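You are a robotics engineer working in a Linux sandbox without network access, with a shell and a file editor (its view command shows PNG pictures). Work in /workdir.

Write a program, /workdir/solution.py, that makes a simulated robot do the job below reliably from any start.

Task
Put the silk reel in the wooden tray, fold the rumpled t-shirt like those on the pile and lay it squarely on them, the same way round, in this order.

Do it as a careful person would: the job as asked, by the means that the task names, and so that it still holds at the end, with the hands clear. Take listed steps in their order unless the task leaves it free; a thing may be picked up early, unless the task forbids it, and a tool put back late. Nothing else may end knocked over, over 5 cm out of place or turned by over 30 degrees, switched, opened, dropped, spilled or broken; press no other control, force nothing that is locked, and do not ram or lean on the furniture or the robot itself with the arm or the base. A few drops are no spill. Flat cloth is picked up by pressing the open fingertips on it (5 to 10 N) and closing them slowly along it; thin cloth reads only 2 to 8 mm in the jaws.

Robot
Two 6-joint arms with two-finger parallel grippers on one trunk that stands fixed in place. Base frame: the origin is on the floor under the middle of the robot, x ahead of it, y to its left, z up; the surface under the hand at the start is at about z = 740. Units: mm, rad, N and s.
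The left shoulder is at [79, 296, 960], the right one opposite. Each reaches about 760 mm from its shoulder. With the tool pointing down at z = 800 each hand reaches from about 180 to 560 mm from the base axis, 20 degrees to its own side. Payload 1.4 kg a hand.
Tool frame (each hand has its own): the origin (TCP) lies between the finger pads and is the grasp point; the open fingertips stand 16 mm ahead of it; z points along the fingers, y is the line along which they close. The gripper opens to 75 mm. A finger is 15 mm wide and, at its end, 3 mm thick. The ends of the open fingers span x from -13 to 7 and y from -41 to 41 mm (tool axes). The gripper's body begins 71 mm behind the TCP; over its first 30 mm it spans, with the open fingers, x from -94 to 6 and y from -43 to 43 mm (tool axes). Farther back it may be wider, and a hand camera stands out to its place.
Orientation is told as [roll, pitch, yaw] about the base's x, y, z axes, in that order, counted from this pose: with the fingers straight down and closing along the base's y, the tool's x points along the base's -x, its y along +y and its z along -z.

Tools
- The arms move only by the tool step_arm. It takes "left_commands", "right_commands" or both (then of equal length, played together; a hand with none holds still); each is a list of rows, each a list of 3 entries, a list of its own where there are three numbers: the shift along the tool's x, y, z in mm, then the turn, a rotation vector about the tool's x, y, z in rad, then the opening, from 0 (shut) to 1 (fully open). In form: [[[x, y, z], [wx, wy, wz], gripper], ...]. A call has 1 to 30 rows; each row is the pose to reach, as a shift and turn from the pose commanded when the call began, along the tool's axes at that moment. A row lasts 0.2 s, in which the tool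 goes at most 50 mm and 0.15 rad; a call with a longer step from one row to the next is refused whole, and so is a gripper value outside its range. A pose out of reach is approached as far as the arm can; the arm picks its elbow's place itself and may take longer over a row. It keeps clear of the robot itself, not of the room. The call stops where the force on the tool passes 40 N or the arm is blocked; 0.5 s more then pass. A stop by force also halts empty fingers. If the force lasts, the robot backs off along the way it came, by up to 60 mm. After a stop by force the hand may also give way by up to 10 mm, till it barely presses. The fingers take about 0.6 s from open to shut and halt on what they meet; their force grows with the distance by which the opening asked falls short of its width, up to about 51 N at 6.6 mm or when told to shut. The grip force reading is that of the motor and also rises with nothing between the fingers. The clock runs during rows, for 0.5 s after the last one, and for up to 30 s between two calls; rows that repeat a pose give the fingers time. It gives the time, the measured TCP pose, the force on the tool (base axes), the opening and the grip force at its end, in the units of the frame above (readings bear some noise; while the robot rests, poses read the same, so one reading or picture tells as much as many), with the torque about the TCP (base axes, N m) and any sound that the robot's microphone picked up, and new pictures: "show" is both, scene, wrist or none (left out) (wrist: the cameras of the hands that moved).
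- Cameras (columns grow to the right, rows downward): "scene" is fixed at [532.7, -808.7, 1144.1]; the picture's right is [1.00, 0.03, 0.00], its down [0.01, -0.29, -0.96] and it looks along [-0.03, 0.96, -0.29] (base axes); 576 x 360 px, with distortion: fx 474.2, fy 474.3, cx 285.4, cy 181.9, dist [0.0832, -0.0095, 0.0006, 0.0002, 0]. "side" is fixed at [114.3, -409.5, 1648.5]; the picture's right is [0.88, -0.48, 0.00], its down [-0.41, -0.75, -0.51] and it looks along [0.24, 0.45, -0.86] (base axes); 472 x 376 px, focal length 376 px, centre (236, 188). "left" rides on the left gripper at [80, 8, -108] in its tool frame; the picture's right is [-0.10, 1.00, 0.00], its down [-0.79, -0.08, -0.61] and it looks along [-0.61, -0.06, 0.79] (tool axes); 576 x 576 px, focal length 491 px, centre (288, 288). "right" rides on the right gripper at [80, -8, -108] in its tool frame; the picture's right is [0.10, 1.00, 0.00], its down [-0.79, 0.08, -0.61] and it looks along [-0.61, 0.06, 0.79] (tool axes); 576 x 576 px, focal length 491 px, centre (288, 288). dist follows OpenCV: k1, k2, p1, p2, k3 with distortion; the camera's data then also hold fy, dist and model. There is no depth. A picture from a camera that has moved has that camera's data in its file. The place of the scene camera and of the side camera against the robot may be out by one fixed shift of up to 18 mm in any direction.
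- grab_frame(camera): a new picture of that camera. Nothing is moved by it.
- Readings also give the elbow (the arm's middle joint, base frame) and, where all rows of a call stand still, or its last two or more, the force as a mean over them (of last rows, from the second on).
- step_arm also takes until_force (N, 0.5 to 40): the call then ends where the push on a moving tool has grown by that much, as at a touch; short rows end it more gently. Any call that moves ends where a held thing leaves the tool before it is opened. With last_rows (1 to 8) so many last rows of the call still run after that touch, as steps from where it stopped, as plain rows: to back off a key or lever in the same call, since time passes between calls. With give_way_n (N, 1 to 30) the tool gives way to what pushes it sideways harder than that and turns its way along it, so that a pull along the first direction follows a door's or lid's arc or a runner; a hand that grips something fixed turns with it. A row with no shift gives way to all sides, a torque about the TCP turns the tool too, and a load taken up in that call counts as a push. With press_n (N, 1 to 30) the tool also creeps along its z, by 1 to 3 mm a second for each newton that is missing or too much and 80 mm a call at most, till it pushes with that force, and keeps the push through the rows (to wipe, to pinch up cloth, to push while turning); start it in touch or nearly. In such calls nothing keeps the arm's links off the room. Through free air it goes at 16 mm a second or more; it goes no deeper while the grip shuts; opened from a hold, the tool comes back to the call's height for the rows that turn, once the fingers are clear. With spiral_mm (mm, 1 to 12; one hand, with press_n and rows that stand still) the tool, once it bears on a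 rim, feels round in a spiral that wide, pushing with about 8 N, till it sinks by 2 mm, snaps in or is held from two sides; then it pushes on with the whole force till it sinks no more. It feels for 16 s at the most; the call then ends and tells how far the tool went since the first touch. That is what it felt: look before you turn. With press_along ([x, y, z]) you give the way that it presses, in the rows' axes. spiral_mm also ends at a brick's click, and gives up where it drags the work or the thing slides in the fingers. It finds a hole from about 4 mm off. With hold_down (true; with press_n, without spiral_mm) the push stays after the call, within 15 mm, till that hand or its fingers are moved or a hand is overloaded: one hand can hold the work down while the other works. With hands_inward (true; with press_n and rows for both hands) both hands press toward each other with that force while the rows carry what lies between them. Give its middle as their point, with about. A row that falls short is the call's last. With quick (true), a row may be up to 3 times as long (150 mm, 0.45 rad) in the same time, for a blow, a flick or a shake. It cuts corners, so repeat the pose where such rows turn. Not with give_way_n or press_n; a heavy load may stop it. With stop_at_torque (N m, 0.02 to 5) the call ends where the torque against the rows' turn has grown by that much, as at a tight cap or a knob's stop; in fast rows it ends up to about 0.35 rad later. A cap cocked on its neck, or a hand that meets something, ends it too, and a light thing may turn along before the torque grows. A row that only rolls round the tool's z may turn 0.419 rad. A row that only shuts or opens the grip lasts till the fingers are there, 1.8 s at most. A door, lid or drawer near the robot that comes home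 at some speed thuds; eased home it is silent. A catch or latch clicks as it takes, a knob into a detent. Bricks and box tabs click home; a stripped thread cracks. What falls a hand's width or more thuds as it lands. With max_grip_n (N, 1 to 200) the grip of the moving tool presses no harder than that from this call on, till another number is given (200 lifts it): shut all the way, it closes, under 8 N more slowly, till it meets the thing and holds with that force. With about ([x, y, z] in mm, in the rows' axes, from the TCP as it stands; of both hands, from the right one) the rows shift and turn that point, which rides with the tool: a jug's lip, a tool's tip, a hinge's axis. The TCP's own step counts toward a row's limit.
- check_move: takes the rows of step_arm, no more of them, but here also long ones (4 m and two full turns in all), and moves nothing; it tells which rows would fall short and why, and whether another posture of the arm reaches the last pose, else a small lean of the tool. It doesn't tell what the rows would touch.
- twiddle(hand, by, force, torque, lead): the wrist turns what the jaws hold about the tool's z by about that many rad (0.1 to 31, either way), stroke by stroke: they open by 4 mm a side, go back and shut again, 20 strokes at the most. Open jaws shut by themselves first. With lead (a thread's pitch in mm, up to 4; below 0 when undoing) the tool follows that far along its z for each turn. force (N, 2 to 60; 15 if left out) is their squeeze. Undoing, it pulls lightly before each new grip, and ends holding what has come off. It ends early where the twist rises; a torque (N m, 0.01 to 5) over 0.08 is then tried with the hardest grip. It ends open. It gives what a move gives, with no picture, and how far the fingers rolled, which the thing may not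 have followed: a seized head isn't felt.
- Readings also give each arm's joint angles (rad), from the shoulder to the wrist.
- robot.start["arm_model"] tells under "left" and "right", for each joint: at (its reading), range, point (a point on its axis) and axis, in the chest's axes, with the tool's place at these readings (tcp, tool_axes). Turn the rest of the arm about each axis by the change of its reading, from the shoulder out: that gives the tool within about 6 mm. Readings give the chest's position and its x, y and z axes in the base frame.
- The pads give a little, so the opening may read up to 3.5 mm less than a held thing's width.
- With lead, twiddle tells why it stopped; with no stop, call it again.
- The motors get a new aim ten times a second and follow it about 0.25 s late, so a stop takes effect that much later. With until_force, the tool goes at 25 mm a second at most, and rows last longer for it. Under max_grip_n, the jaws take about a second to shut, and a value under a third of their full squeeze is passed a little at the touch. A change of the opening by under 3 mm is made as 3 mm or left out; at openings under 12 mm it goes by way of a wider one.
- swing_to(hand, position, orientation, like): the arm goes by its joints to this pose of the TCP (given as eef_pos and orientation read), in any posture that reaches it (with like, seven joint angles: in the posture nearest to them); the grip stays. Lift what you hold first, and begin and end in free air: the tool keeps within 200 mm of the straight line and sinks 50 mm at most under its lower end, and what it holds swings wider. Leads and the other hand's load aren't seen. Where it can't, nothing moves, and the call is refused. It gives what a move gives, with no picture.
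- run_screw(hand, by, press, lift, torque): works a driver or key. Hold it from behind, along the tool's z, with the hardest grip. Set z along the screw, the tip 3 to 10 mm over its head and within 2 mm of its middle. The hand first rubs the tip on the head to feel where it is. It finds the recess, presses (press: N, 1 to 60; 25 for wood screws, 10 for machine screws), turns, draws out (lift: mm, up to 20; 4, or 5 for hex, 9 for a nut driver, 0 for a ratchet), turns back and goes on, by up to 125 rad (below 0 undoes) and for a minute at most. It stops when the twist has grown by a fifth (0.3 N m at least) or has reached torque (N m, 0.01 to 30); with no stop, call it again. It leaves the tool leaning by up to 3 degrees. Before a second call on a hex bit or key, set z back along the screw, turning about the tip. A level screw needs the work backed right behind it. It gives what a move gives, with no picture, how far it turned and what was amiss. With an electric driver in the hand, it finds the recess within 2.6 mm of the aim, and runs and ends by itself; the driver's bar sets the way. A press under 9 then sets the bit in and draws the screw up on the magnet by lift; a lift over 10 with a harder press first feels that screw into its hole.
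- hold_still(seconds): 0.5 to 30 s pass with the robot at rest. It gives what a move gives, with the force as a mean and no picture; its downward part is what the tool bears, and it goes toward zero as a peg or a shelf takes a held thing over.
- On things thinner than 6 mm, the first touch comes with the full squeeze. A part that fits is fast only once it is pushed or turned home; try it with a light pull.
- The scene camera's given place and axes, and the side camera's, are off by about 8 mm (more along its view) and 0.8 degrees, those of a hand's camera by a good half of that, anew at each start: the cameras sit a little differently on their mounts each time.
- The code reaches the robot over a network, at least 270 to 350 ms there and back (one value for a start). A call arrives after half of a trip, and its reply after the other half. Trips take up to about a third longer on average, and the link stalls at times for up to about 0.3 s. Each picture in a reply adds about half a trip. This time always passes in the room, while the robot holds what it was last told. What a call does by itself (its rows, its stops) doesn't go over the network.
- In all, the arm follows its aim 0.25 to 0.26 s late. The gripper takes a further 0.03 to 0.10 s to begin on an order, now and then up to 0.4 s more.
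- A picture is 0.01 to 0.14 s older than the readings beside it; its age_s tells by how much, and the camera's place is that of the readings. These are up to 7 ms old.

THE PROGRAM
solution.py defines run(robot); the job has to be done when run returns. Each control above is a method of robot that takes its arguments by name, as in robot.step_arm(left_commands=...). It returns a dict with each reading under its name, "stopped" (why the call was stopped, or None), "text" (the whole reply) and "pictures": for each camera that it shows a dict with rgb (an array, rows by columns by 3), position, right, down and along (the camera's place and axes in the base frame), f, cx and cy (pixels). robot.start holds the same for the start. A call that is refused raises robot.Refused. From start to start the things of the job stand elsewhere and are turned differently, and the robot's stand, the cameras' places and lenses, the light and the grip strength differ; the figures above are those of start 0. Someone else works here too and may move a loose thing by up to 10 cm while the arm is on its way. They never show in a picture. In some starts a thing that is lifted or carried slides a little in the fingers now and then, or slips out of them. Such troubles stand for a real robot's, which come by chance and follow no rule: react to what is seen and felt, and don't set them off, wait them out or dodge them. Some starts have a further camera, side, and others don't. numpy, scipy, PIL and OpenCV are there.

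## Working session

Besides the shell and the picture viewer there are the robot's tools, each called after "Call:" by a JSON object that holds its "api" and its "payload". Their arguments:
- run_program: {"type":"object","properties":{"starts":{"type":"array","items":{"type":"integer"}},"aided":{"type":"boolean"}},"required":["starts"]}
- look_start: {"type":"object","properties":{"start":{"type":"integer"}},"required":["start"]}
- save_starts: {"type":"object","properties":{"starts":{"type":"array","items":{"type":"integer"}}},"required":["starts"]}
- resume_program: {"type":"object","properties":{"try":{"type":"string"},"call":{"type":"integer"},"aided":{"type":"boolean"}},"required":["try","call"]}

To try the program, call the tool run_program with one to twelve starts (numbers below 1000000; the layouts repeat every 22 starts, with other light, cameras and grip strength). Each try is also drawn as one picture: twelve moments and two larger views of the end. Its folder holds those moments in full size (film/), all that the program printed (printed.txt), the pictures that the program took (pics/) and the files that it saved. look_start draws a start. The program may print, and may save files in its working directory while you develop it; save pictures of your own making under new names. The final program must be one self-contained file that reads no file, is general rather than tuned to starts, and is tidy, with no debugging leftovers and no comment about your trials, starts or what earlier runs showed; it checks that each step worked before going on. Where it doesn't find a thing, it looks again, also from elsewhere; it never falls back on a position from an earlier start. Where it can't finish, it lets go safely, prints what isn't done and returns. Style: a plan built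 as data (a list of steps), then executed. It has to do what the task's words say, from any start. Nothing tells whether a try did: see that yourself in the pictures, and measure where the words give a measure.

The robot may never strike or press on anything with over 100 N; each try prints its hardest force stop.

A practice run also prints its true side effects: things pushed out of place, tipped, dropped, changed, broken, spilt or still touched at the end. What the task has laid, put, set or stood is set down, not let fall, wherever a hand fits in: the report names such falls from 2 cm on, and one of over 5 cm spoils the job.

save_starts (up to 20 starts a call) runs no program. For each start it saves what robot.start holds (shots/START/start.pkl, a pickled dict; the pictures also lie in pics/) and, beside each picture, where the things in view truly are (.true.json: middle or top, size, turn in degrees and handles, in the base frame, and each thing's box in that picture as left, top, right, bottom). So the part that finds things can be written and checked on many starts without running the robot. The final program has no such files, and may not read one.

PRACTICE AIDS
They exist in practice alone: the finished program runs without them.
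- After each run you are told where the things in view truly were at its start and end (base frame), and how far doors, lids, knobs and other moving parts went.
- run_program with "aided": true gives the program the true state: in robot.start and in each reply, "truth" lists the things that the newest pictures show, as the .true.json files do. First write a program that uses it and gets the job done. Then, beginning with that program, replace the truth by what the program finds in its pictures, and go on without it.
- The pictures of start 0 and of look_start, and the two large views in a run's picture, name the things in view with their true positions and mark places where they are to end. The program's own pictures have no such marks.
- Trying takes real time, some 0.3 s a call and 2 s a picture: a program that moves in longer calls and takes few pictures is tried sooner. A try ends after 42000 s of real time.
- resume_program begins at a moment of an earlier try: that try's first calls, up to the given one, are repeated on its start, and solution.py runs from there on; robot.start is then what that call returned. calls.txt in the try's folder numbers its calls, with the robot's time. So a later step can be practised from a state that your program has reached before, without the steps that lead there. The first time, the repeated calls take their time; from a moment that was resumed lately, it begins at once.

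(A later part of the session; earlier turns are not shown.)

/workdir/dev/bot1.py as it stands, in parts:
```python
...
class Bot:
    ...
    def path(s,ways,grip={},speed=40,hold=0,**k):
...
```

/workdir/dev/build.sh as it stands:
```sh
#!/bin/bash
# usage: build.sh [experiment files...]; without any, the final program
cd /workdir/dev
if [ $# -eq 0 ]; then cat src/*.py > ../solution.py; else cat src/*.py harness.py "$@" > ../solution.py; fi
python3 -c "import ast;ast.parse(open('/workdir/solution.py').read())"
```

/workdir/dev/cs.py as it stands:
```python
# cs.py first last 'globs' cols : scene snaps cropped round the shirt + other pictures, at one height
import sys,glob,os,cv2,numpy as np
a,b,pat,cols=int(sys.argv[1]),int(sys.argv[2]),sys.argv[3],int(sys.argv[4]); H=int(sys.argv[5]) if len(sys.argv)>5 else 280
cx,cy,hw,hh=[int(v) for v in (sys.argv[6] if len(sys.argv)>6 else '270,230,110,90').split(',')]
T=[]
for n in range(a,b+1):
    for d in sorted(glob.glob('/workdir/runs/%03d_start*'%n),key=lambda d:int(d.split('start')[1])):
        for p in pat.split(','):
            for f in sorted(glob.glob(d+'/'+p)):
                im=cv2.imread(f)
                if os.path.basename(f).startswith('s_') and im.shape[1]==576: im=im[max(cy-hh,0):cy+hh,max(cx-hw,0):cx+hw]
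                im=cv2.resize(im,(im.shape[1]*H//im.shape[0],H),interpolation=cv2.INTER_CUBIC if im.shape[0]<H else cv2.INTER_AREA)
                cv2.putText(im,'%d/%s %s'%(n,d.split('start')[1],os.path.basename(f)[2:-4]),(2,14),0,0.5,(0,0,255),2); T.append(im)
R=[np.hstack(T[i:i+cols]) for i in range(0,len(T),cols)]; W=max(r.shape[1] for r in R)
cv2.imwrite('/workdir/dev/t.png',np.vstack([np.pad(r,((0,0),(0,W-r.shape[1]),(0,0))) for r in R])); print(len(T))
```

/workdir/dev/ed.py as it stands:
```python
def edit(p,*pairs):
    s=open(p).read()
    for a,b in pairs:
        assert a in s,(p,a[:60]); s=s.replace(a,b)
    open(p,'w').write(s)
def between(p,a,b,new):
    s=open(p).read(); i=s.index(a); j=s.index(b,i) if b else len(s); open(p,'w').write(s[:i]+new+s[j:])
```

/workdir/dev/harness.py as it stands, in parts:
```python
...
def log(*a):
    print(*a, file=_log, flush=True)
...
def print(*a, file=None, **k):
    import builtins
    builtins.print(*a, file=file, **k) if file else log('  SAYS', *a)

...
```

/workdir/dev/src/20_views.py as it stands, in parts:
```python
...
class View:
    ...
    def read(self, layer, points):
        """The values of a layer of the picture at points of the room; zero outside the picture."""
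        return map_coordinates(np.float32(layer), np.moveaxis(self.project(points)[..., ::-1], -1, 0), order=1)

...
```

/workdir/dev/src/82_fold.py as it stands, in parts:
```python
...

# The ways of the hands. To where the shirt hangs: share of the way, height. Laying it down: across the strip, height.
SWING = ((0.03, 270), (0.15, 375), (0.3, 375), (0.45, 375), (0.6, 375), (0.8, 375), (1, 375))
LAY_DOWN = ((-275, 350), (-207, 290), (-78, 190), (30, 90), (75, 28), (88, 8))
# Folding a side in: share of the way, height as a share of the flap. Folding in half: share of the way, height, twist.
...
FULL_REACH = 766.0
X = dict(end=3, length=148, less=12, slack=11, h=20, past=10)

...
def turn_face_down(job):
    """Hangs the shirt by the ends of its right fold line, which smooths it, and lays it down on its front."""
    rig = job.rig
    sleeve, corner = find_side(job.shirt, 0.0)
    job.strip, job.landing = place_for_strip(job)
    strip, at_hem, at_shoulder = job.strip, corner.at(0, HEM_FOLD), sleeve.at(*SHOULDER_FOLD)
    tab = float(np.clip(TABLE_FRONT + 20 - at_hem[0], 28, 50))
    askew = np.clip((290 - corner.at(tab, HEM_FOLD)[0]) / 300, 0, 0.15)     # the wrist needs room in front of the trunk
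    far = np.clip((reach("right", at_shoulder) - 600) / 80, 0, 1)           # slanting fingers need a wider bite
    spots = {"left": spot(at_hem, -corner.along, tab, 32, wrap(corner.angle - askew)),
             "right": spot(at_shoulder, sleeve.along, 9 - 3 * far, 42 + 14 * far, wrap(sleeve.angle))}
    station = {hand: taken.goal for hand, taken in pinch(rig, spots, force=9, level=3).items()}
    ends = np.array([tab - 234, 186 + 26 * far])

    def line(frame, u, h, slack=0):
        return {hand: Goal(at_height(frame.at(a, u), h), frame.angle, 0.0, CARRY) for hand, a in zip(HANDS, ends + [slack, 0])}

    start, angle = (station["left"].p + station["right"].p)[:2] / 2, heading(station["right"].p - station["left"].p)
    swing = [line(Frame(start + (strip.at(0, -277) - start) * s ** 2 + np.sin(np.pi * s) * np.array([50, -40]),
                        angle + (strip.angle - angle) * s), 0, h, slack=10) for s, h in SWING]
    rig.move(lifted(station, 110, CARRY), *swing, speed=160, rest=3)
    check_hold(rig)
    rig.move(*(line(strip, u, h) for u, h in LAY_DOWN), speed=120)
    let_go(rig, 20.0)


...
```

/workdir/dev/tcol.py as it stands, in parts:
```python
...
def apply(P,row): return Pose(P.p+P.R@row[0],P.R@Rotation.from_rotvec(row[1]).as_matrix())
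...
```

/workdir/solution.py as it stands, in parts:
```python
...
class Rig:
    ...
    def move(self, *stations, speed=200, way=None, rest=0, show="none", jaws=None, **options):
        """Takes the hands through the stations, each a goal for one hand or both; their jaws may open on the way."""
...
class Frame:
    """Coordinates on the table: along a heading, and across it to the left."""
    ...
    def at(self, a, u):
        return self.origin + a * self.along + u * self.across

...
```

View /workdir/dev/t2.png

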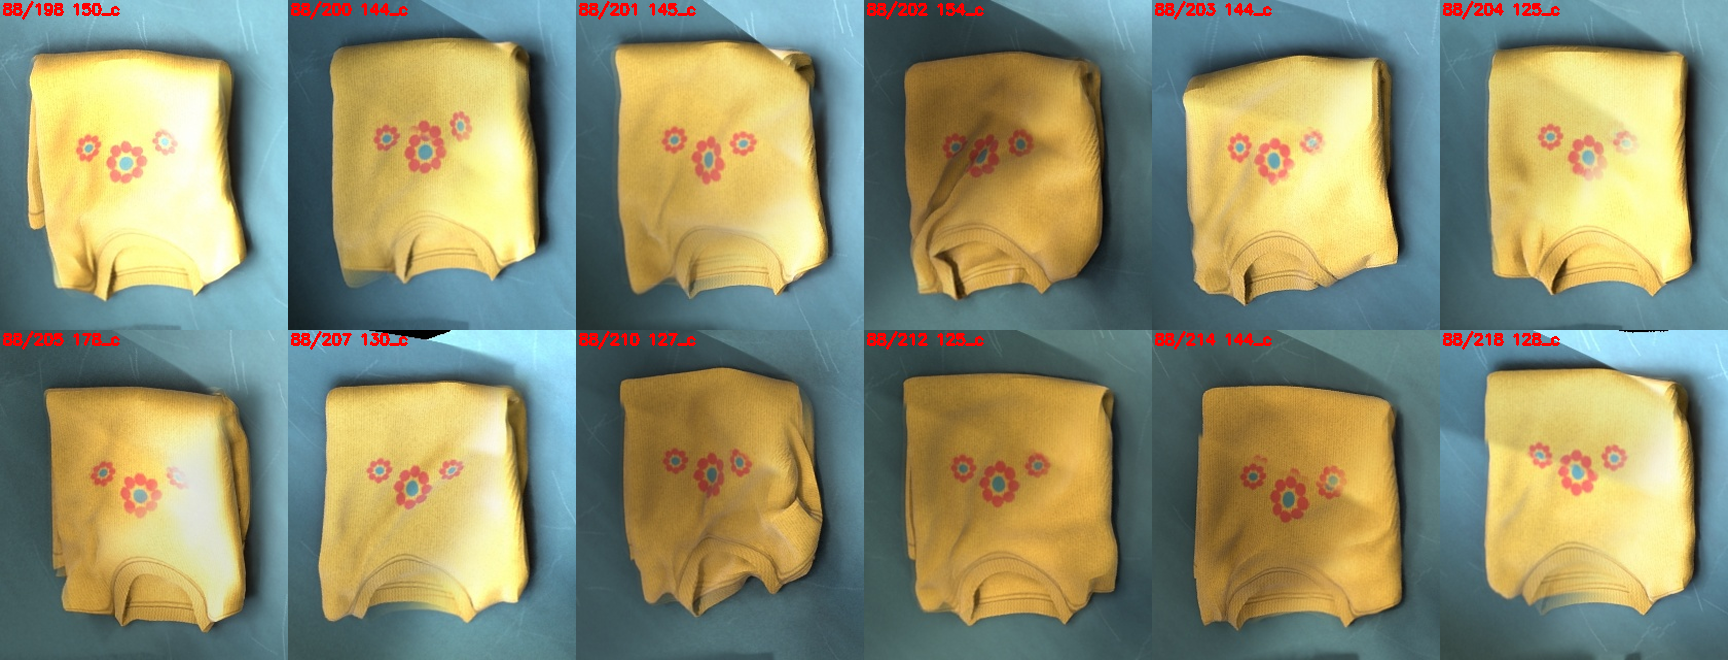

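View /workdir/dev/t.png

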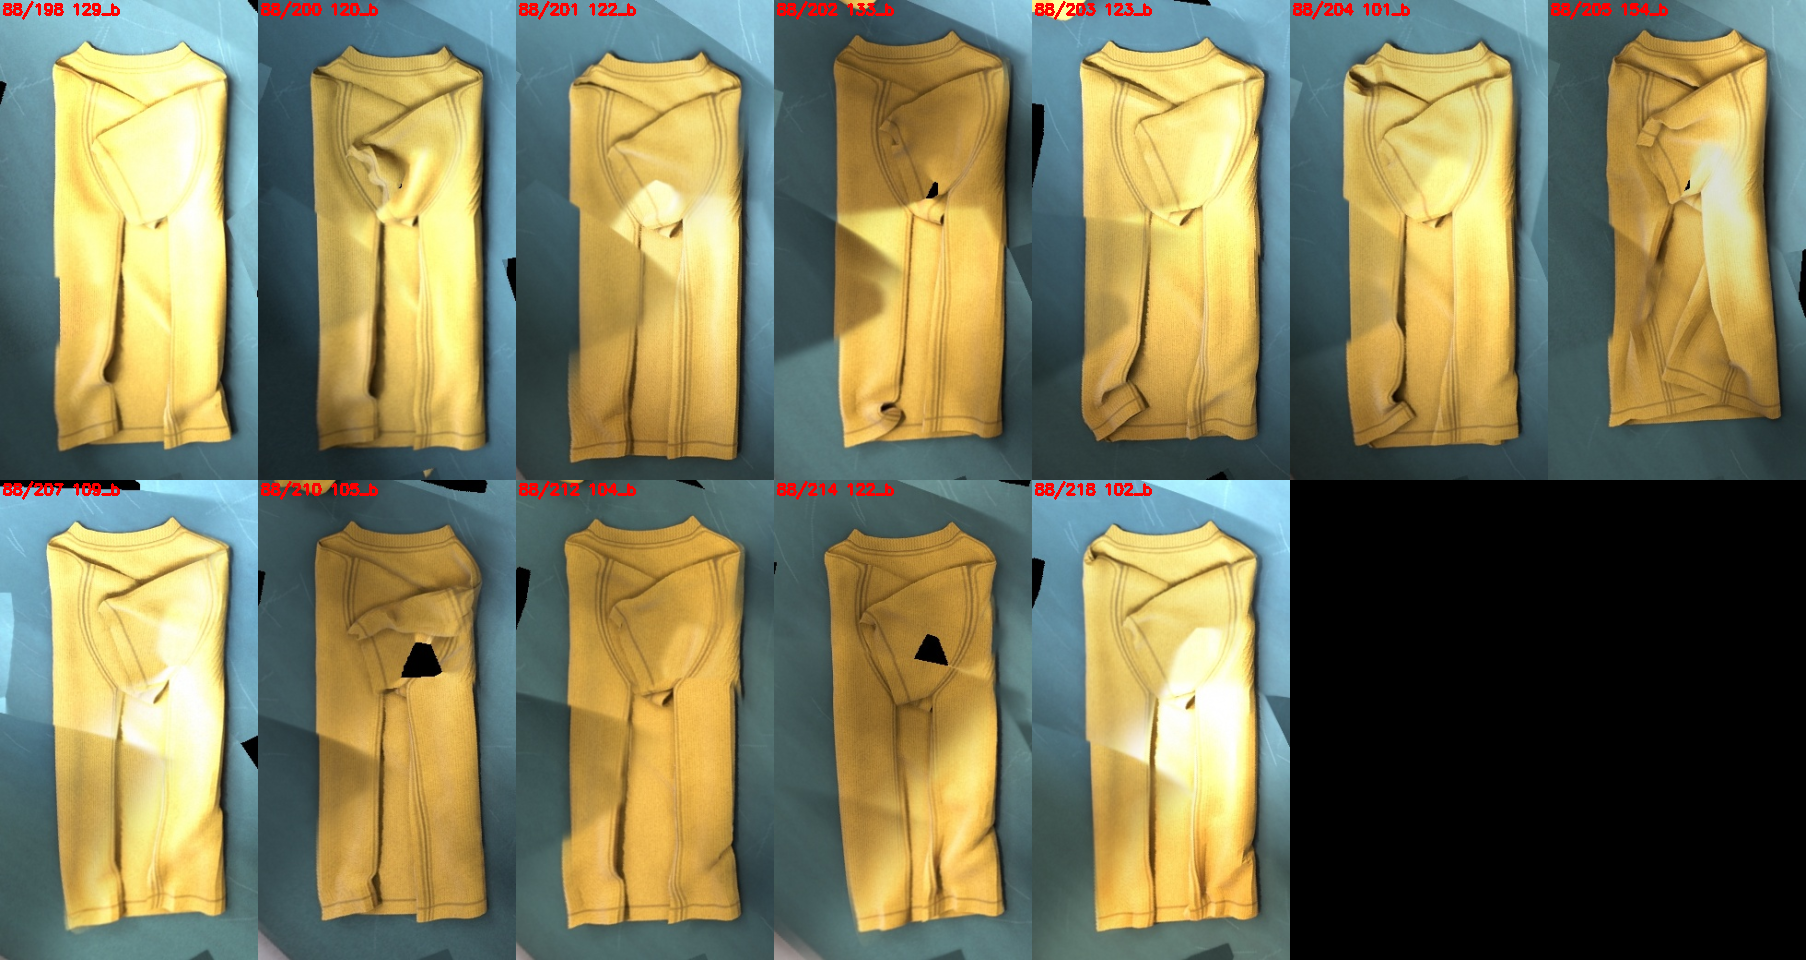

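```bash
cd /workdir/dev && python3 cs.py 88 88 'o_*_a.jpg' 7 330; grep -v "^#" /workdir/runs/088_start205/log.txt | cut -c1-170 | sed -n 4,34p
```

```text
13
R t 26.3
   tray [273,394] 39  true [265,396,750]
   silk reel [532,-243] 0  true [533,-244,761]
  carry right to [480,-140] [7,21,17]
  hold r off[-2,1,-3] ang[7,17,0] w30.8
  hold r off[-1,3,-3] ang[21,17,0] w30.8
   silk reel [476,-139] 0  true [476,-139,761]
  carry left to [273,394] [-47,93,34]
  hold l off[-2,2,-5] ang[-47,34,0] w0.0
  SAYS Could not put the silk reel in the tray: the left hand is empty.
   tray [273,394] 39  true [265,396,750]
   silk reel [523,-175] 0  true [524,-175,761]
  carry left to [273,394] [-46,93,43]
  hold l off[-2,2,-1] ang[-46,44,0] w31.5
  hold l off[0,0,1] ang[93,43,0] w31.5
78 step_arm real 4 t 132.2 w 31.5 74.9 stopped in row 11 (left hand): the force on the tool changed by as much as was asked; the commanded pose now lies on the row's line
82 step_arm real 2 t 136.4 w 31.5 74.9 stopped in row 4 (left hand): the force on the tool changed by as much as was asked; the commanded pose now lies on the row's line,
   silk reel [271,403] 0  true [257,402,766]
   tray [273,394] 39  true [265,396,750]
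  seen 5 area 97 a -193..201 [-67,27] [-107,161] [-229,207] [-97,101] sides [226,367,289,321] top 54 TRUE [[-68,165],[-197,-55],[43,-228],[61,210],[177,2]]
A t 168.6
  place -125 [540,70] hem to 5
  pinch l-2 r-6 l off[0,-1,2] ang[-37,3,0] w2.1 r off[-2,3,-2] ang[9,29,1] w2.7
  hold l off[-4,-4,-6] ang[-94,-9,22] w1.9 r off[6,6,-3] ang[-41,-12,23] w2.5
  down l off[-4,-4,-4] ang[-113,5,34] w1.9 r off[3,6,1] ang[-86,1,2] w2.5
   JUMP 1.73 [8, 0, 5] 9
  seen 5 area 109 a -221..220 [-111,89] [-180,90] [-202,97] [-151,96] sides [303,249,327,418] top 28 TRUE [[-177,-167],[-205,26],[117,-64],[94,-218],[207,4]]
B t 237.2
  SAYS Could not fold in its other side: the shirt shows no flat sleeve.
  seen 5 area 109 a -218..221 [-147,88] [-181,85] [-218,91] [-153,87] sides [303,249,327,418] top 28 TRUE [[-182,-169],[-204,25],[115,-73],[88,-226],[207,-8]]
  pinch l-0 r-0 l off[5,0,-1] ang[76,5,-1] w2.9 r off[2,-1,1] ang[57,7,0] w3.0
```

View /workdir/dev/t.png

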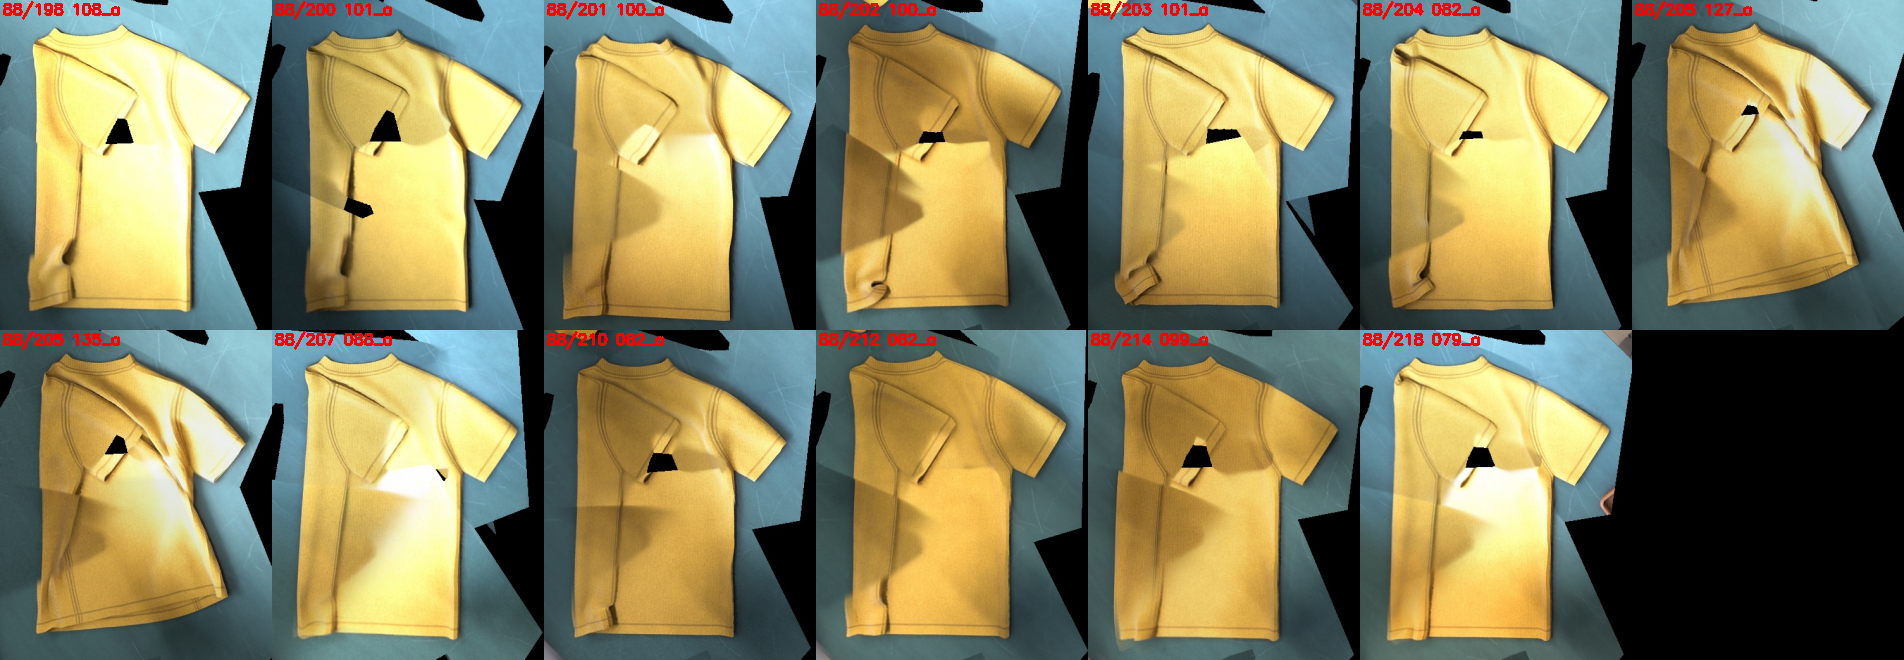

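```bash
cd /workdir/dev && cat > ta.py <<'E'
import sys,glob,re,os,numpy as np
for d in sorted(sum([glob.glob('/workdir/runs/%03d_start*'%int(a)) for a in sys.argv[1:]],[]),key=lambda d:(int(d.split('start')[1])%22,d)):
    L=[l for l in open(d+'/log.txt').read().split('\n') if not l.startswith('#')]
    try:
        i=next(i for i,l in enumerate(L) if l.startswith('A t'));seg=L[i:]
        seen=[l for l in seg if l.startswith('  seen')];pl=next(l for l in seg if 'place' in l);pi=next(l for l in seg if 'pinch' in l)
        S=int(d.split('start')[1]);T=re.search(r'TRUE (.*)',seen[0]).group(1);tb=re.search(r'top (\d+)',seen[1]).group(1);tc=re.search(r'top (\d+)',seen[2]).group(1)
        print('%2d %s/%-3d'%(S%22,os.path.basename(d)[1:3],S),pl[8:23].ljust(15),*re.findall(r'w(\d\.\d)',pi),'top',re.search(r'top (\d+)',seen[0]).group(1),tb,tc,T)
    except Exception as e: pass
E
python3 ta.py 84 85 86 88
```

```text
 0 84/22  -125 [540,70] h 3.2 2.9 top 22 38 51 [[-229,-140],[-214,47],[117,-46],[67,-205],[194,10]]
 0 85/44  -125 [540,70] h 4.3 3.2 top 22 28 39 [[-222,-153],[-205,44],[116,-56],[120,-232],[203,15]]
 0 85/66  -125 [540,90] h 4.8 4.6 top 23 46 57 [[-225,-144],[-210,41],[120,-50],[76,-213],[198,10]]
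 0 86/88  -125 [540,70] h 4.1 5.1 top 24 24 36 [[-226,-153],[-210,44],[116,-54],[117,-235],[201,15]]
 0 88/198 -125 [540,70] h 4.8 3.9 top 23 28 39 [[-229,-148],[-213,40],[116,-57],[112,-234],[200,14]]
 1 84/23  -125 [540,110]  4.8 2.0 top 35 35 33 [[-222,-122],[-194,47],[130,-44],[111,-230],[209,-1]]
 1 85/45  -125 [540,110]  3.7 2.7 top 28 28 38 [[-231,-125],[-194,39],[118,-49],[102,-228],[202,1]]
 2 84/24  -125 [540,50] h 4.8 2.7 top 28 30 56 [[-230,-156],[-197,37],[116,-37],[84,-223],[193,9]]
 2 85/46  -125 [540,50] h 3.2 4.0 top 21 28 36 [[-236,-159],[-206,26],[112,-54],[101,-242],[192,4]]
 2 85/68  -125 [540,50] h 3.0 3.9 top 22 21 36 [[-237,-156],[-202,26],[112,-56],[90,-235],[190,5]]
 2 88/200 -125 [540,50] h 4.2 4.2 top 21 28 39 [[-236,-169],[-233,25],[107,-56],[101,-237],[185,4]]
 3 84/25  -125 [560,50] h 4.6 2.3 top 22 27 36 [[-224,-149],[-218,41],[120,-65],[111,-239],[206,-3]]
 3 85/47  -125 [560,70] h 4.7 3.3 top 20 27 43 [[-223,-152],[-217,43],[116,-66],[115,-246],[207,-6]]
 3 88/201 -125 [560,-10]  2.7 3.5 top 25 26 44 [[-233,-136],[-220,47],[108,-61],[102,-236],[200,-4]]
 4 88/202 -125 [540,70] h 4.8 3.6 top 27 27 47 [[-211,-137],[-181,51],[114,-64],[127,-222],[218,20]]
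 5 88/203 -135 [520,70] h 3.9 4.4 top 24 25 39 [[-222,-148],[-186,42],[111,-57],[112,-226],[202,16]]
 6 88/204 -125 [540,70] h 4.4 3.7 top 25 25 34 [[-228,-129],[-192,50],[114,-34],[111,-224],[199,11]]
 7 88/205 -125 [540,70] h 2.1 2.7 top 28 28 35 [[-177,-167],[-205,26],[117,-64],[94,-218],[207,4]]
 8 84/30  -125 [540,90] h 4.3 3.6 top 27 28 41 [[-233,-150],[-206,14],[111,-48],[107,-234],[190,6]]
 9 84/163 -135 [540,10] h 4.5 3.8 top 21 27 38 [[-227,-148],[-216,38],[115,-61],[110,-238],[201,-1]]
 9 85/185 -135 [540,50] h 4.4 4.1 top 21 35 40 [[-225,-147],[-204,47],[112,-54],[95,-228],[203,5]]
 9 88/207 -145 [520,-10]  4.8 3.0 top 24 25 40 [[-224,-142],[-213,54],[116,-61],[112,-229],[205,13]]
10 86/54  -135 [520,70] h 4.6 3.1 top 28 39 44 [[-232,-124],[-194,42],[107,-49],[88,-208],[194,11]]
11 84/33  -125 [520,110]  4.0 2.1 top 29 29 41 [[-232,-154],[-212,37],[120,-30],[95,-232],[192,-2]]
11 85/55  -125 [540,90] h 3.7 3.0 top 29 29 40 [[-224,-157],[-200,30],[116,-46],[112,-237],[199,3]]
12 88/210 -135 [540,10] h 4.2 2.6 top 23 41 54 [[-226,-132],[-205,55],[119,-48],[80,-207],[201,14]]
13 84/35  -135 [540,-10]  2.6 4.6 top 25 27 45 [[-226,-133],[-223,55],[113,-49],[99,-206],[199,25]]
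13 85/57  -135 [540,-10]  3.9 3.3 top 21 26 35 [[-242,-137],[-225,61],[103,-49],[95,-228],[188,10]]
13 86/79  -135 [540,-10]  4.9 4.8 top 55 44 48 [[-210,-139],[-229,61],[106,-49],[85,-212],[195,20]]
14 88/212 -135 [540,10] h 3.0 3.0 top 20 21 34 [[-231,-139],[-223,54],[110,-50],[109,-221],[197,23]]
16 84/170 -135 [540,-30]  3.4 2.7 top 23 24 44 [[-241,-136],[-233,52],[103,-49],[98,-224],[187,12]]
16 88/214 -135 [540,-30]  4.3 2.4 top 27 27 37 [[-237,-145],[-236,58],[105,-49],[105,-228],[190,21]]
17 84/39  -125 [560,10] h 4.5 4.2 top 20 23 38 [[-230,-156],[-234,43],[103,-60],[113,-237],[197,11]]
17 85/61  -125 [560,10] h 3.9 2.9 top 30 36 44 [[-233,-142],[-231,40],[107,-61],[92,-220],[188,6]]
17 86/83  -125 [560,10] h 3.8 3.8 top 22 38 37 [[-233,-151],[-234,41],[106,-60],[71,-220],[191,3]]
18 85/84  -125 [560,10] h 5.0 4.2 top 21 26 41 [[-225,-154],[-229,47],[108,-56],[118,-233],[201,16]]
18 86/40  -125 [560,10] h 4.2 4.0 top 24 24 36 [[-231,-148],[-233,44],[109,-54],[104,-224],[194,15]]
19 84/41  -125 [540,110]  2.6 2.6 top 25 27 44 [[-223,-139],[-209,39],[115,-51],[87,-219],[202,6]]
20 88/218 -135 [540,-10]  5.1 3.1 top 23 23 40 [[-229,-141],[-228,57],[111,-52],[110,-228],[200,16]]
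21 84/43  -125 [560,10] h 4.7 2.5 top 22 26 36 [[-241,-156],[-235,43],[99,-68],[99,-247],[187,-6]]
21 85/65  -135 [540,30] h 4.9 2.7 top 21 28 37 [[-232,-147],[-227,40],[105,-65],[93,-229],[194,-4]]
21 86/109 -135 [540,30] h 2.4 2.8 top 21 24 34 [[-235,-154],[-229,47],[104,-67],[107,-245],[197,-1]]
21 86/87  -135 [540,30] h 2.5 2.5 top 27 27 45 [[-238,-155],[-232,42],[101,-66],[97,-241],[191,-6]]
```

```bash
cd /workdir/dev && python3 - <<'E'
import glob,cv2,numpy as np
R=['084_start22','085_start66','086_start54','086_start83','088_start210','085_start185','085_start61','088_start212']
rows=[[],[]]
for r in R:
    a=cv2.imread(sorted(glob.glob(f'/workdir/runs/{r}/o_*_a.jpg'))[0]);b=cv2.imread(sorted(glob.glob(f'/workdir/runs/{r}/o_*_b.jpg'))[0])
    for k,im in enumerate((a[20:320,170:410],b[20:320,20:260])):
        g=cv2.createCLAHE(3,(3,3)).apply(im[...,1].copy());g=cv2.cvtColor(g,8);cv2.putText(g,r[1:3]+'/'+r[9:],(3,14),0,.5,(0,0,255),1);rows[k].append(g)
cv2.imwrite('t.png',np.vstack([np.hstack(r) for r in rows]))
E
```

```text
(no output)
```

View /workdir/dev/t.png

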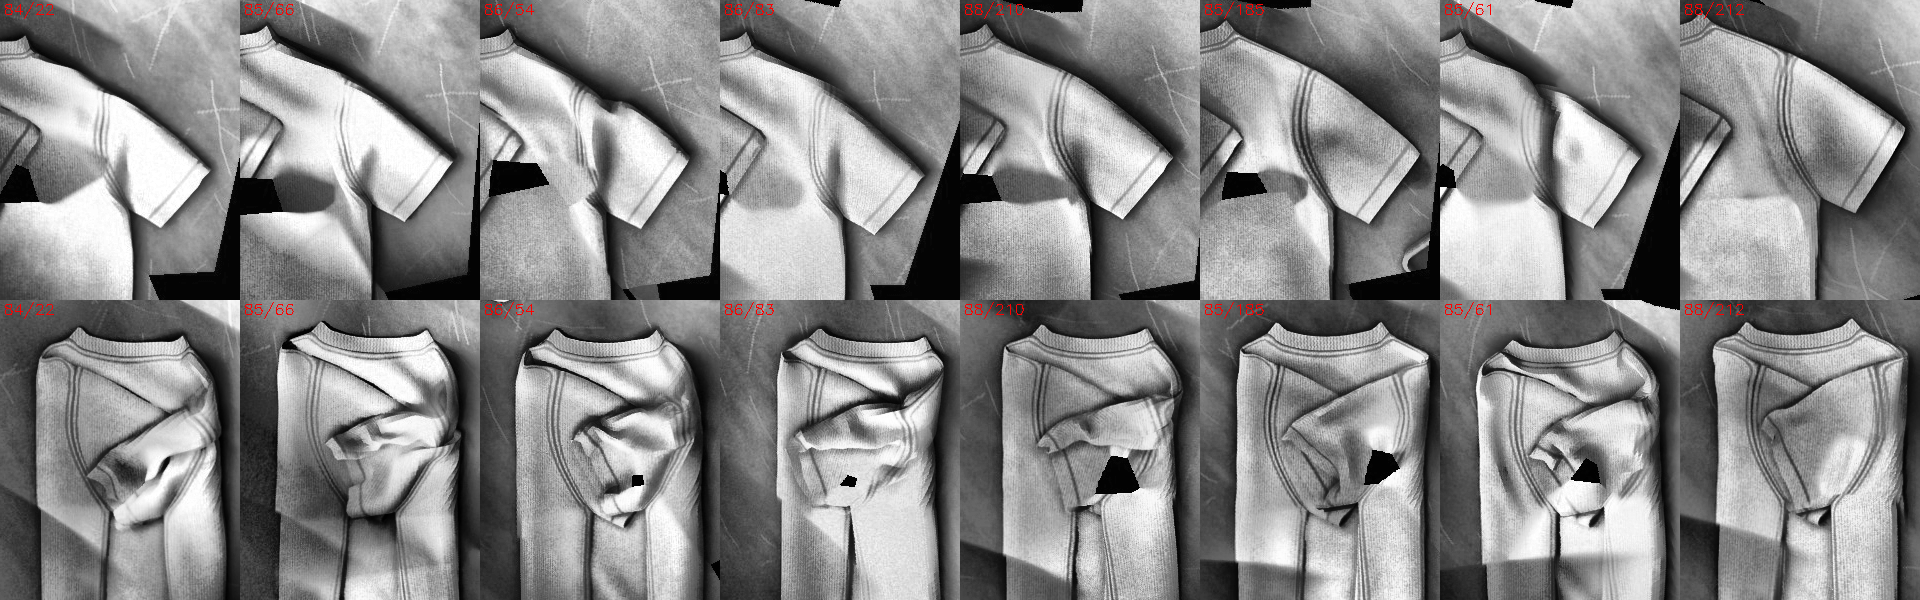

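```bash
cd /workdir/dev && sed -n 1,28p src/00_head.py && cat src/12_paths.py
```

```text
"""Put the silk reel in the tray, fold the t-shirt and lay it on the pile."""
from collections import namedtuple
from contextlib import suppress
from itertools import product

import cv2
import numpy as np
from scipy.linalg import block_diag
from scipy.ndimage import map_coordinates
from scipy.optimize import least_squares
from scipy.spatial.transform import Rotation

cv2.setNumThreads(1)

HANDS = ("left", "right")
SIDE = {"left": 1.0, "right": -1.0}
OTHER = {"left": "right", "right": "left"}
TABLE_Z, TABLE_FRONT = 740.0, 200.0      # the top, and from where on it is in easy reach
OPEN = 75.0


class Trouble(Exception):
    """A step cannot be finished."""


class Stopped(Trouble):
    """A move was cut short."""


# ---------------------------------------------------------------- planning the way of both arms
# A goal is a place for the fingertips with a wished yaw and tilt, and both fingertips level (no roll).
# Its slack tells how much each may be missed: mm across, mm in height, and rad of yaw, tilt and roll.
# With a point (in tool axes, from the fingertips), the place is meant for that point.

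Goal = namedtuple("Goal", "p yaw tilt slack point", defaults=(np.zeros(3),))
ROAM, LOOK = (60, 12, 2.0, 1.5, 2.0), (8, 8, 0.08, 0.05, 0.2)
CARRY, LEVEL = (0.7, 0.7, 0.5, 0.6, 1.0), (0.5, 0.5, 0.2, 0.3, 0.01)
KNOT_SPACING, JOINT_STEP, WRIST_TURN = 35.0, 0.3, 1.85
PLATFORM = (np.array([0.0, 0.0, 845.5]), np.array([165.0, 900.0, 26.5]))      # under the shoulders: middle, half sizes
SIDE_ROOM = 490.0          # an arm swings out no farther than this, unless the table was seen to go on

# An arm as balls (link, x, y, z, radius): the fingers, the hand with its camera, the wrist, the forearm and the upper arm.
BALLS = np.array([(5, -36, 0, -146, 24), (5, -39, 42, -91, 14), (5, -39, -42, -91, 14), (5, 41, 48, -98, 20),
                  (5, 41, -48, -98, 20), (5, 0, 0, -51, 32), (5, 0, 0, 0, 34), (5, -64, 0, -53, 10),
                  (5, -122, 0, -44, 18), (4, 55, 0, 0, 38), (4, 106, 0, 0, 42), (3, 0, 0, 0, 44)]
                 + [(2, x, 0, 60, 36) for x in (200, 155, 110, 65, 20)]
                 + [(1, 0, 0, z, 45) for z in (50, 105, 160, 215)] + [(2, 0, 0, 0, 56)], float)
RADII = BALLS[:, 4]
HAND_PART, LOWER_PART, UPPER_PART = slice(0, 10), slice(0, 13), slice(17, 21)


def ball_centres(hand, q):
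    _, origins, frames = forward(hand, q)
    return np.stack([origins[int(ball[0])] + frames[int(ball[0])] @ ball[1:4] for ball in BALLS], axis=-2)


def ball_gaps(a, b, radii_a, radii_b):
    """For each ball of a, the gap to the nearest ball of b."""
    squares = (a * a).sum(axis=-1)[..., None] + (b * b).sum(axis=-1)[..., None, :] - 2 * a @ b.swapaxes(-1, -2)
    return (np.sqrt(np.maximum(squares, 1e-6)) - radii_b).min(axis=-1) - radii_a


def box_gaps(points, middle, half):
    """How far points lie outside a box; inside it is negative."""
    beyond = abs(points - middle) - half
    return np.linalg.norm(np.maximum(beyond, 0), axis=-1) + np.minimum(beyond.max(axis=-1), 0)


def crowding(room, wanted, scale):
    return (np.maximum(wanted - room, 0) / scale) ** 2


def shortcomings(arms, q, goals, margin):
    """How badly the joint angles (..., knot, hand, joint) miss the goals or crowd joint ends and obstacles."""
    terms, centres = [], []
    for index, hand in enumerate(HANDS):
        own, goal = q[..., index, :], goals[hand]
        tip = arms[hand].true_pose(own)
        terms += [(tip.p + (tip.R @ goal.point[..., None])[..., 0] - goal.p) / goal.slack[:, [0, 0, 1]],
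                  (wrap(heading(tip.R[..., 1]) - np.pi / 2 - goal.yaw) / goal.slack[:, 2])[..., None],
                  (tip.R[..., 2] - attitude(goal.yaw, goal.tilt)[..., 2]) / goal.slack[:, 3:4],
                  tip.R[..., 2, 1:2] / goal.slack[:, 4:],
                  crowding(np.minimum(own - JOINT_LOW, JOINT_HIGH - own), 0.14 + margin / 300, 0.035),
                  crowding(own[..., 2:3], 0.9, 0.4)]
        centres.append(ball_centres(hand, own))
        near, radii = centres[-1][..., HAND_PART, :], RADII[HAND_PART]
        to_platform = box_gaps(centres[-1][..., LOWER_PART, :], *PLATFORM) - RADII[LOWER_PART]
        to_pile = box_gaps(near, *arms[hand].pile)
        to_arm = ball_gaps(near, centres[-1][..., UPPER_PART, :], radii, RADII[UPPER_PART])
        to_shoulder = np.minimum(*(np.linalg.norm(np.maximum(near - shoulder(side), [-np.inf, -np.inf, 0]), axis=-1)
                                   for side in HANDS))
        terms += [crowding(gap, wanted + margin, scale) for gap, wanted, scale in
                  ((to_platform, 24, 7), (to_shoulder - radii, 92, 7), (to_arm, 30, 10),
                   ((near[..., 2] - radii)[..., 1:] - TABLE_Z, 40, 10), ((to_pile - radii)[..., 1:], 22, 6))]
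        terms.append(crowding(arms[hand].side_room - SIDE[hand] * centres[-1][..., 1] - RADII, 0, 4))
    apart = 40 + margin + 0.4 * np.maximum(*(goals[hand].slack[:, :1] for hand in HANDS))
    return np.concatenate(terms + [crowding(ball_gaps(*centres, RADII, RADII), apart, 10)], axis=-1)


def within_turn(hand, goal):
    """The goal with no more of its yaw than the wrist can give."""
    outward = azimuth(hand, goal.p)
    return goal._replace(yaw=np.clip(goal.yaw, outward - WRIST_TURN, outward + WRIST_TURN))


def knots_through(arms, stations, way):
    """Goals at short steps from where the hands are through the stations; a hand left out stays."""
    last = {hand: arms[hand].goal for hand in HANDS}
    knots = {hand: [] for hand in HANDS}
    for station in stations:
        ends = {hand: within_turn(hand, station.get(hand, last[hand])) for hand in HANDS}
        count = max(int(norm(ends[hand].p - last[hand].p) / KNOT_SPACING + abs(ends[hand].yaw - last[hand].yaw) / 0.4)
                    for hand in HANDS) + 1
        for hand in HANDS:
            a, b = last[hand], ends[hand]
            for s in np.arange(1, count + 1) / count:
                slack = way if way and s < 1 and hand in station else b.slack
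                p, yaw, tilt, point = (u + (v - u) * s for u, v in zip((*a[:3], a.point), (*b[:3], b.point)))
                knots[hand].append(Goal(p, yaw, tilt, slack, point))
        last = ends
    return knots


def first_guess(hand, goal):
    """Joint angles for a goal, with the fingers swung outward as far as reach demands."""
    outward = azimuth(hand, goal.p)
    for swing in np.arange(0, 1.6, 0.1):
        R = turned(2, outward) @ turned(1, -swing) @ turned(2, -outward) @ attitude(goal.yaw, goal.tilt)
        q = inverse(hand, Pose(goal.p, R))
        if q[2] > 0.7 and q[3] < 1.45:
            break
    return np.clip(q, JOINT_LOW + 0.2, JOINT_HIGH - 0.1)


def smooth_path(arms, knots, margin=0.0):
    """The joint angles (knot, hand, joint) that best meet the knots on a smooth way from the present ones."""
    goals = {hand: Goal(*map(np.array, zip(*knots[hand]))) for hand in HANDS}
    q = np.array([[first_guess(hand, goal) for goal in knots[hand]] for hand in HANDS]).swapaxes(0, 1)
    start, count = np.array([[arms[hand].q for hand in HANDS]]), len(q)
    steps = np.kron(np.eye(count) - np.eye(count, k=-1), np.eye(12)) / JOINT_STEP
    stiffness, nudges = steps.T @ steps, 1e-5 * np.eye(13, 12, k=-1).reshape(13, 1, 2, 6)

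    def cost(path):
        return np.sum(shortcomings(arms, path, goals, margin) ** 2) + np.sum((steps @ (path - start).ravel()) ** 2)

    best, damping = cost(q), 30.0
    for _ in range(60):
        misses = shortcomings(arms, q + nudges, goals, margin)
        slopes = (misses[1:] - misses[0]).swapaxes(0, 1) / 1e-5
        curvature = block_diag(*(slopes @ slopes.swapaxes(1, 2))) + stiffness
        gradient = (slopes @ misses[0][..., None]).ravel() + stiffness @ (q - start).ravel()
        while damping < 1e8:
            trial = q - np.linalg.solve(curvature + damping * np.eye(q.size), gradient).reshape(q.shape)
            if cost(trial) < best:
                break
            damping *= 4
        else:
            break
        gain, q, damping = best - cost(trial), trial, damping / 3
        best -= gain
        if gain < 0.002 * count and damping < 100:
            break
    return q


def postures(arms, stations):
    """For each of many stations, the best joint angles of both arms and how badly they meet it."""
    goals = {hand: Goal(*map(np.array, zip(*(station[hand] for station in stations)))) for hand in HANDS}
    q = np.array([[first_guess(hand, station[hand]) for hand in HANDS] for station in stations])
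    nudges, damping = 1e-5 * np.eye(13, 12, k=-1).reshape(13, 1, 2, 6), np.full(len(q), 30.0)
    best = np.sum(shortcomings(arms, q, goals, 0) ** 2, axis=1)
    for _ in range(14):
        misses = shortcomings(arms, q + nudges, goals, 0)
        slopes = (misses[1:] - misses[0]).swapaxes(0, 1) / 1e-5
        curvature = slopes @ slopes.swapaxes(1, 2) + damping[:, None, None] * np.eye(12)
        trial = q - np.linalg.solve(curvature, slopes @ misses[0][..., None]).reshape(q.shape)
        cost = np.sum(shortcomings(arms, trial, goals, 0) ** 2, axis=1)
        better = cost < best
        q[better], best[better] = trial[better], cost[better]
        damping *= np.where(better, 0.4, 8)
    return q, best


def facing(hand, place, closing):
    """The yaw nearest to the arm's own heading at which the jaws close along a heading."""
    outward = azimuth(hand, place)
    return outward + wrap(2 * (closing - np.pi / 2 - outward)) / 2


def shifted(station, shift, slack=None):
    return {hand: goal._replace(p=goal.p + shift, slack=slack or goal.slack) for hand, goal in station.items()}


def lifted(station, h, slack=None):
    return shifted(station, [0, 0, h], slack)
```

```bash
cd /workdir/dev && python3 - <<'E'
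from ed import edit
edit('src/82_fold.py',
("LAY_DOWN = ((-275, 350), (-207, 290), (-78, 190), (30, 90), (75, 28), (88, 8))",
 "LAY_DOWN = ((45, -275, 348), (45, -240, 305), (0, -165, 252), (0, -78, 190), (0, 30, 90), (0, 75, 28), (0, 88, 8))"),
("Laying it down: across the strip, height.","Laying it down: along and across the strip,\n# height; the drag toward the hem rolls out the lower sleeve's edge, which tends to land tucked under."),
("    rig.move(*(line(strip, u, h) for u, h in LAY_DOWN), speed=120)","    rig.move(*(line(Frame(strip.at(a, 0), strip.angle), u, h) for a, u, h in LAY_DOWN), speed=120)"),
("X = dict(end=3, length=148, less=12,","X = dict(end=12, length=153, less=12,"))
E
sed -i '$d' x1.py && cat >> x1.py <<'E'
PLANS = {None: ("SRA", "SNAPS.add('A')")}
E
./build.sh x1.py && python3 -c "import ast;ast.parse(open('/workdir/solution.py').read())" && timeout 560 python3 fake.py 12 | tail -3; grep -v "^#" /tmp/dry_start12/log.txt | tail -5 | cut -c1-160
```

```text
  place -125 [540,10] hem to -20
  pinch l off[0,9,-23] ang[-12,-6,2] w7.2 r off[-46,-27,-61] ang[12,17,-3] w7.2
  hold l off[2,2,-2] ang[-102,-9,22] w7.2 r off[-1,3,-1] ang[-43,-11,21] w7.2
  down l off[1,2,-4] ang[-114,8,39] w7.2 r off[3,-3,-4] ang[-93,3,1] w7.2
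  seen 5 area 69 a -89..203 [-102,8] [-318,26] [-311,41] [-266,44] sides [226,368,289,321] top 54 TRUE [[-29,-312],[212,-230],[143,57],[-157,-262],[-108,-28]]
```

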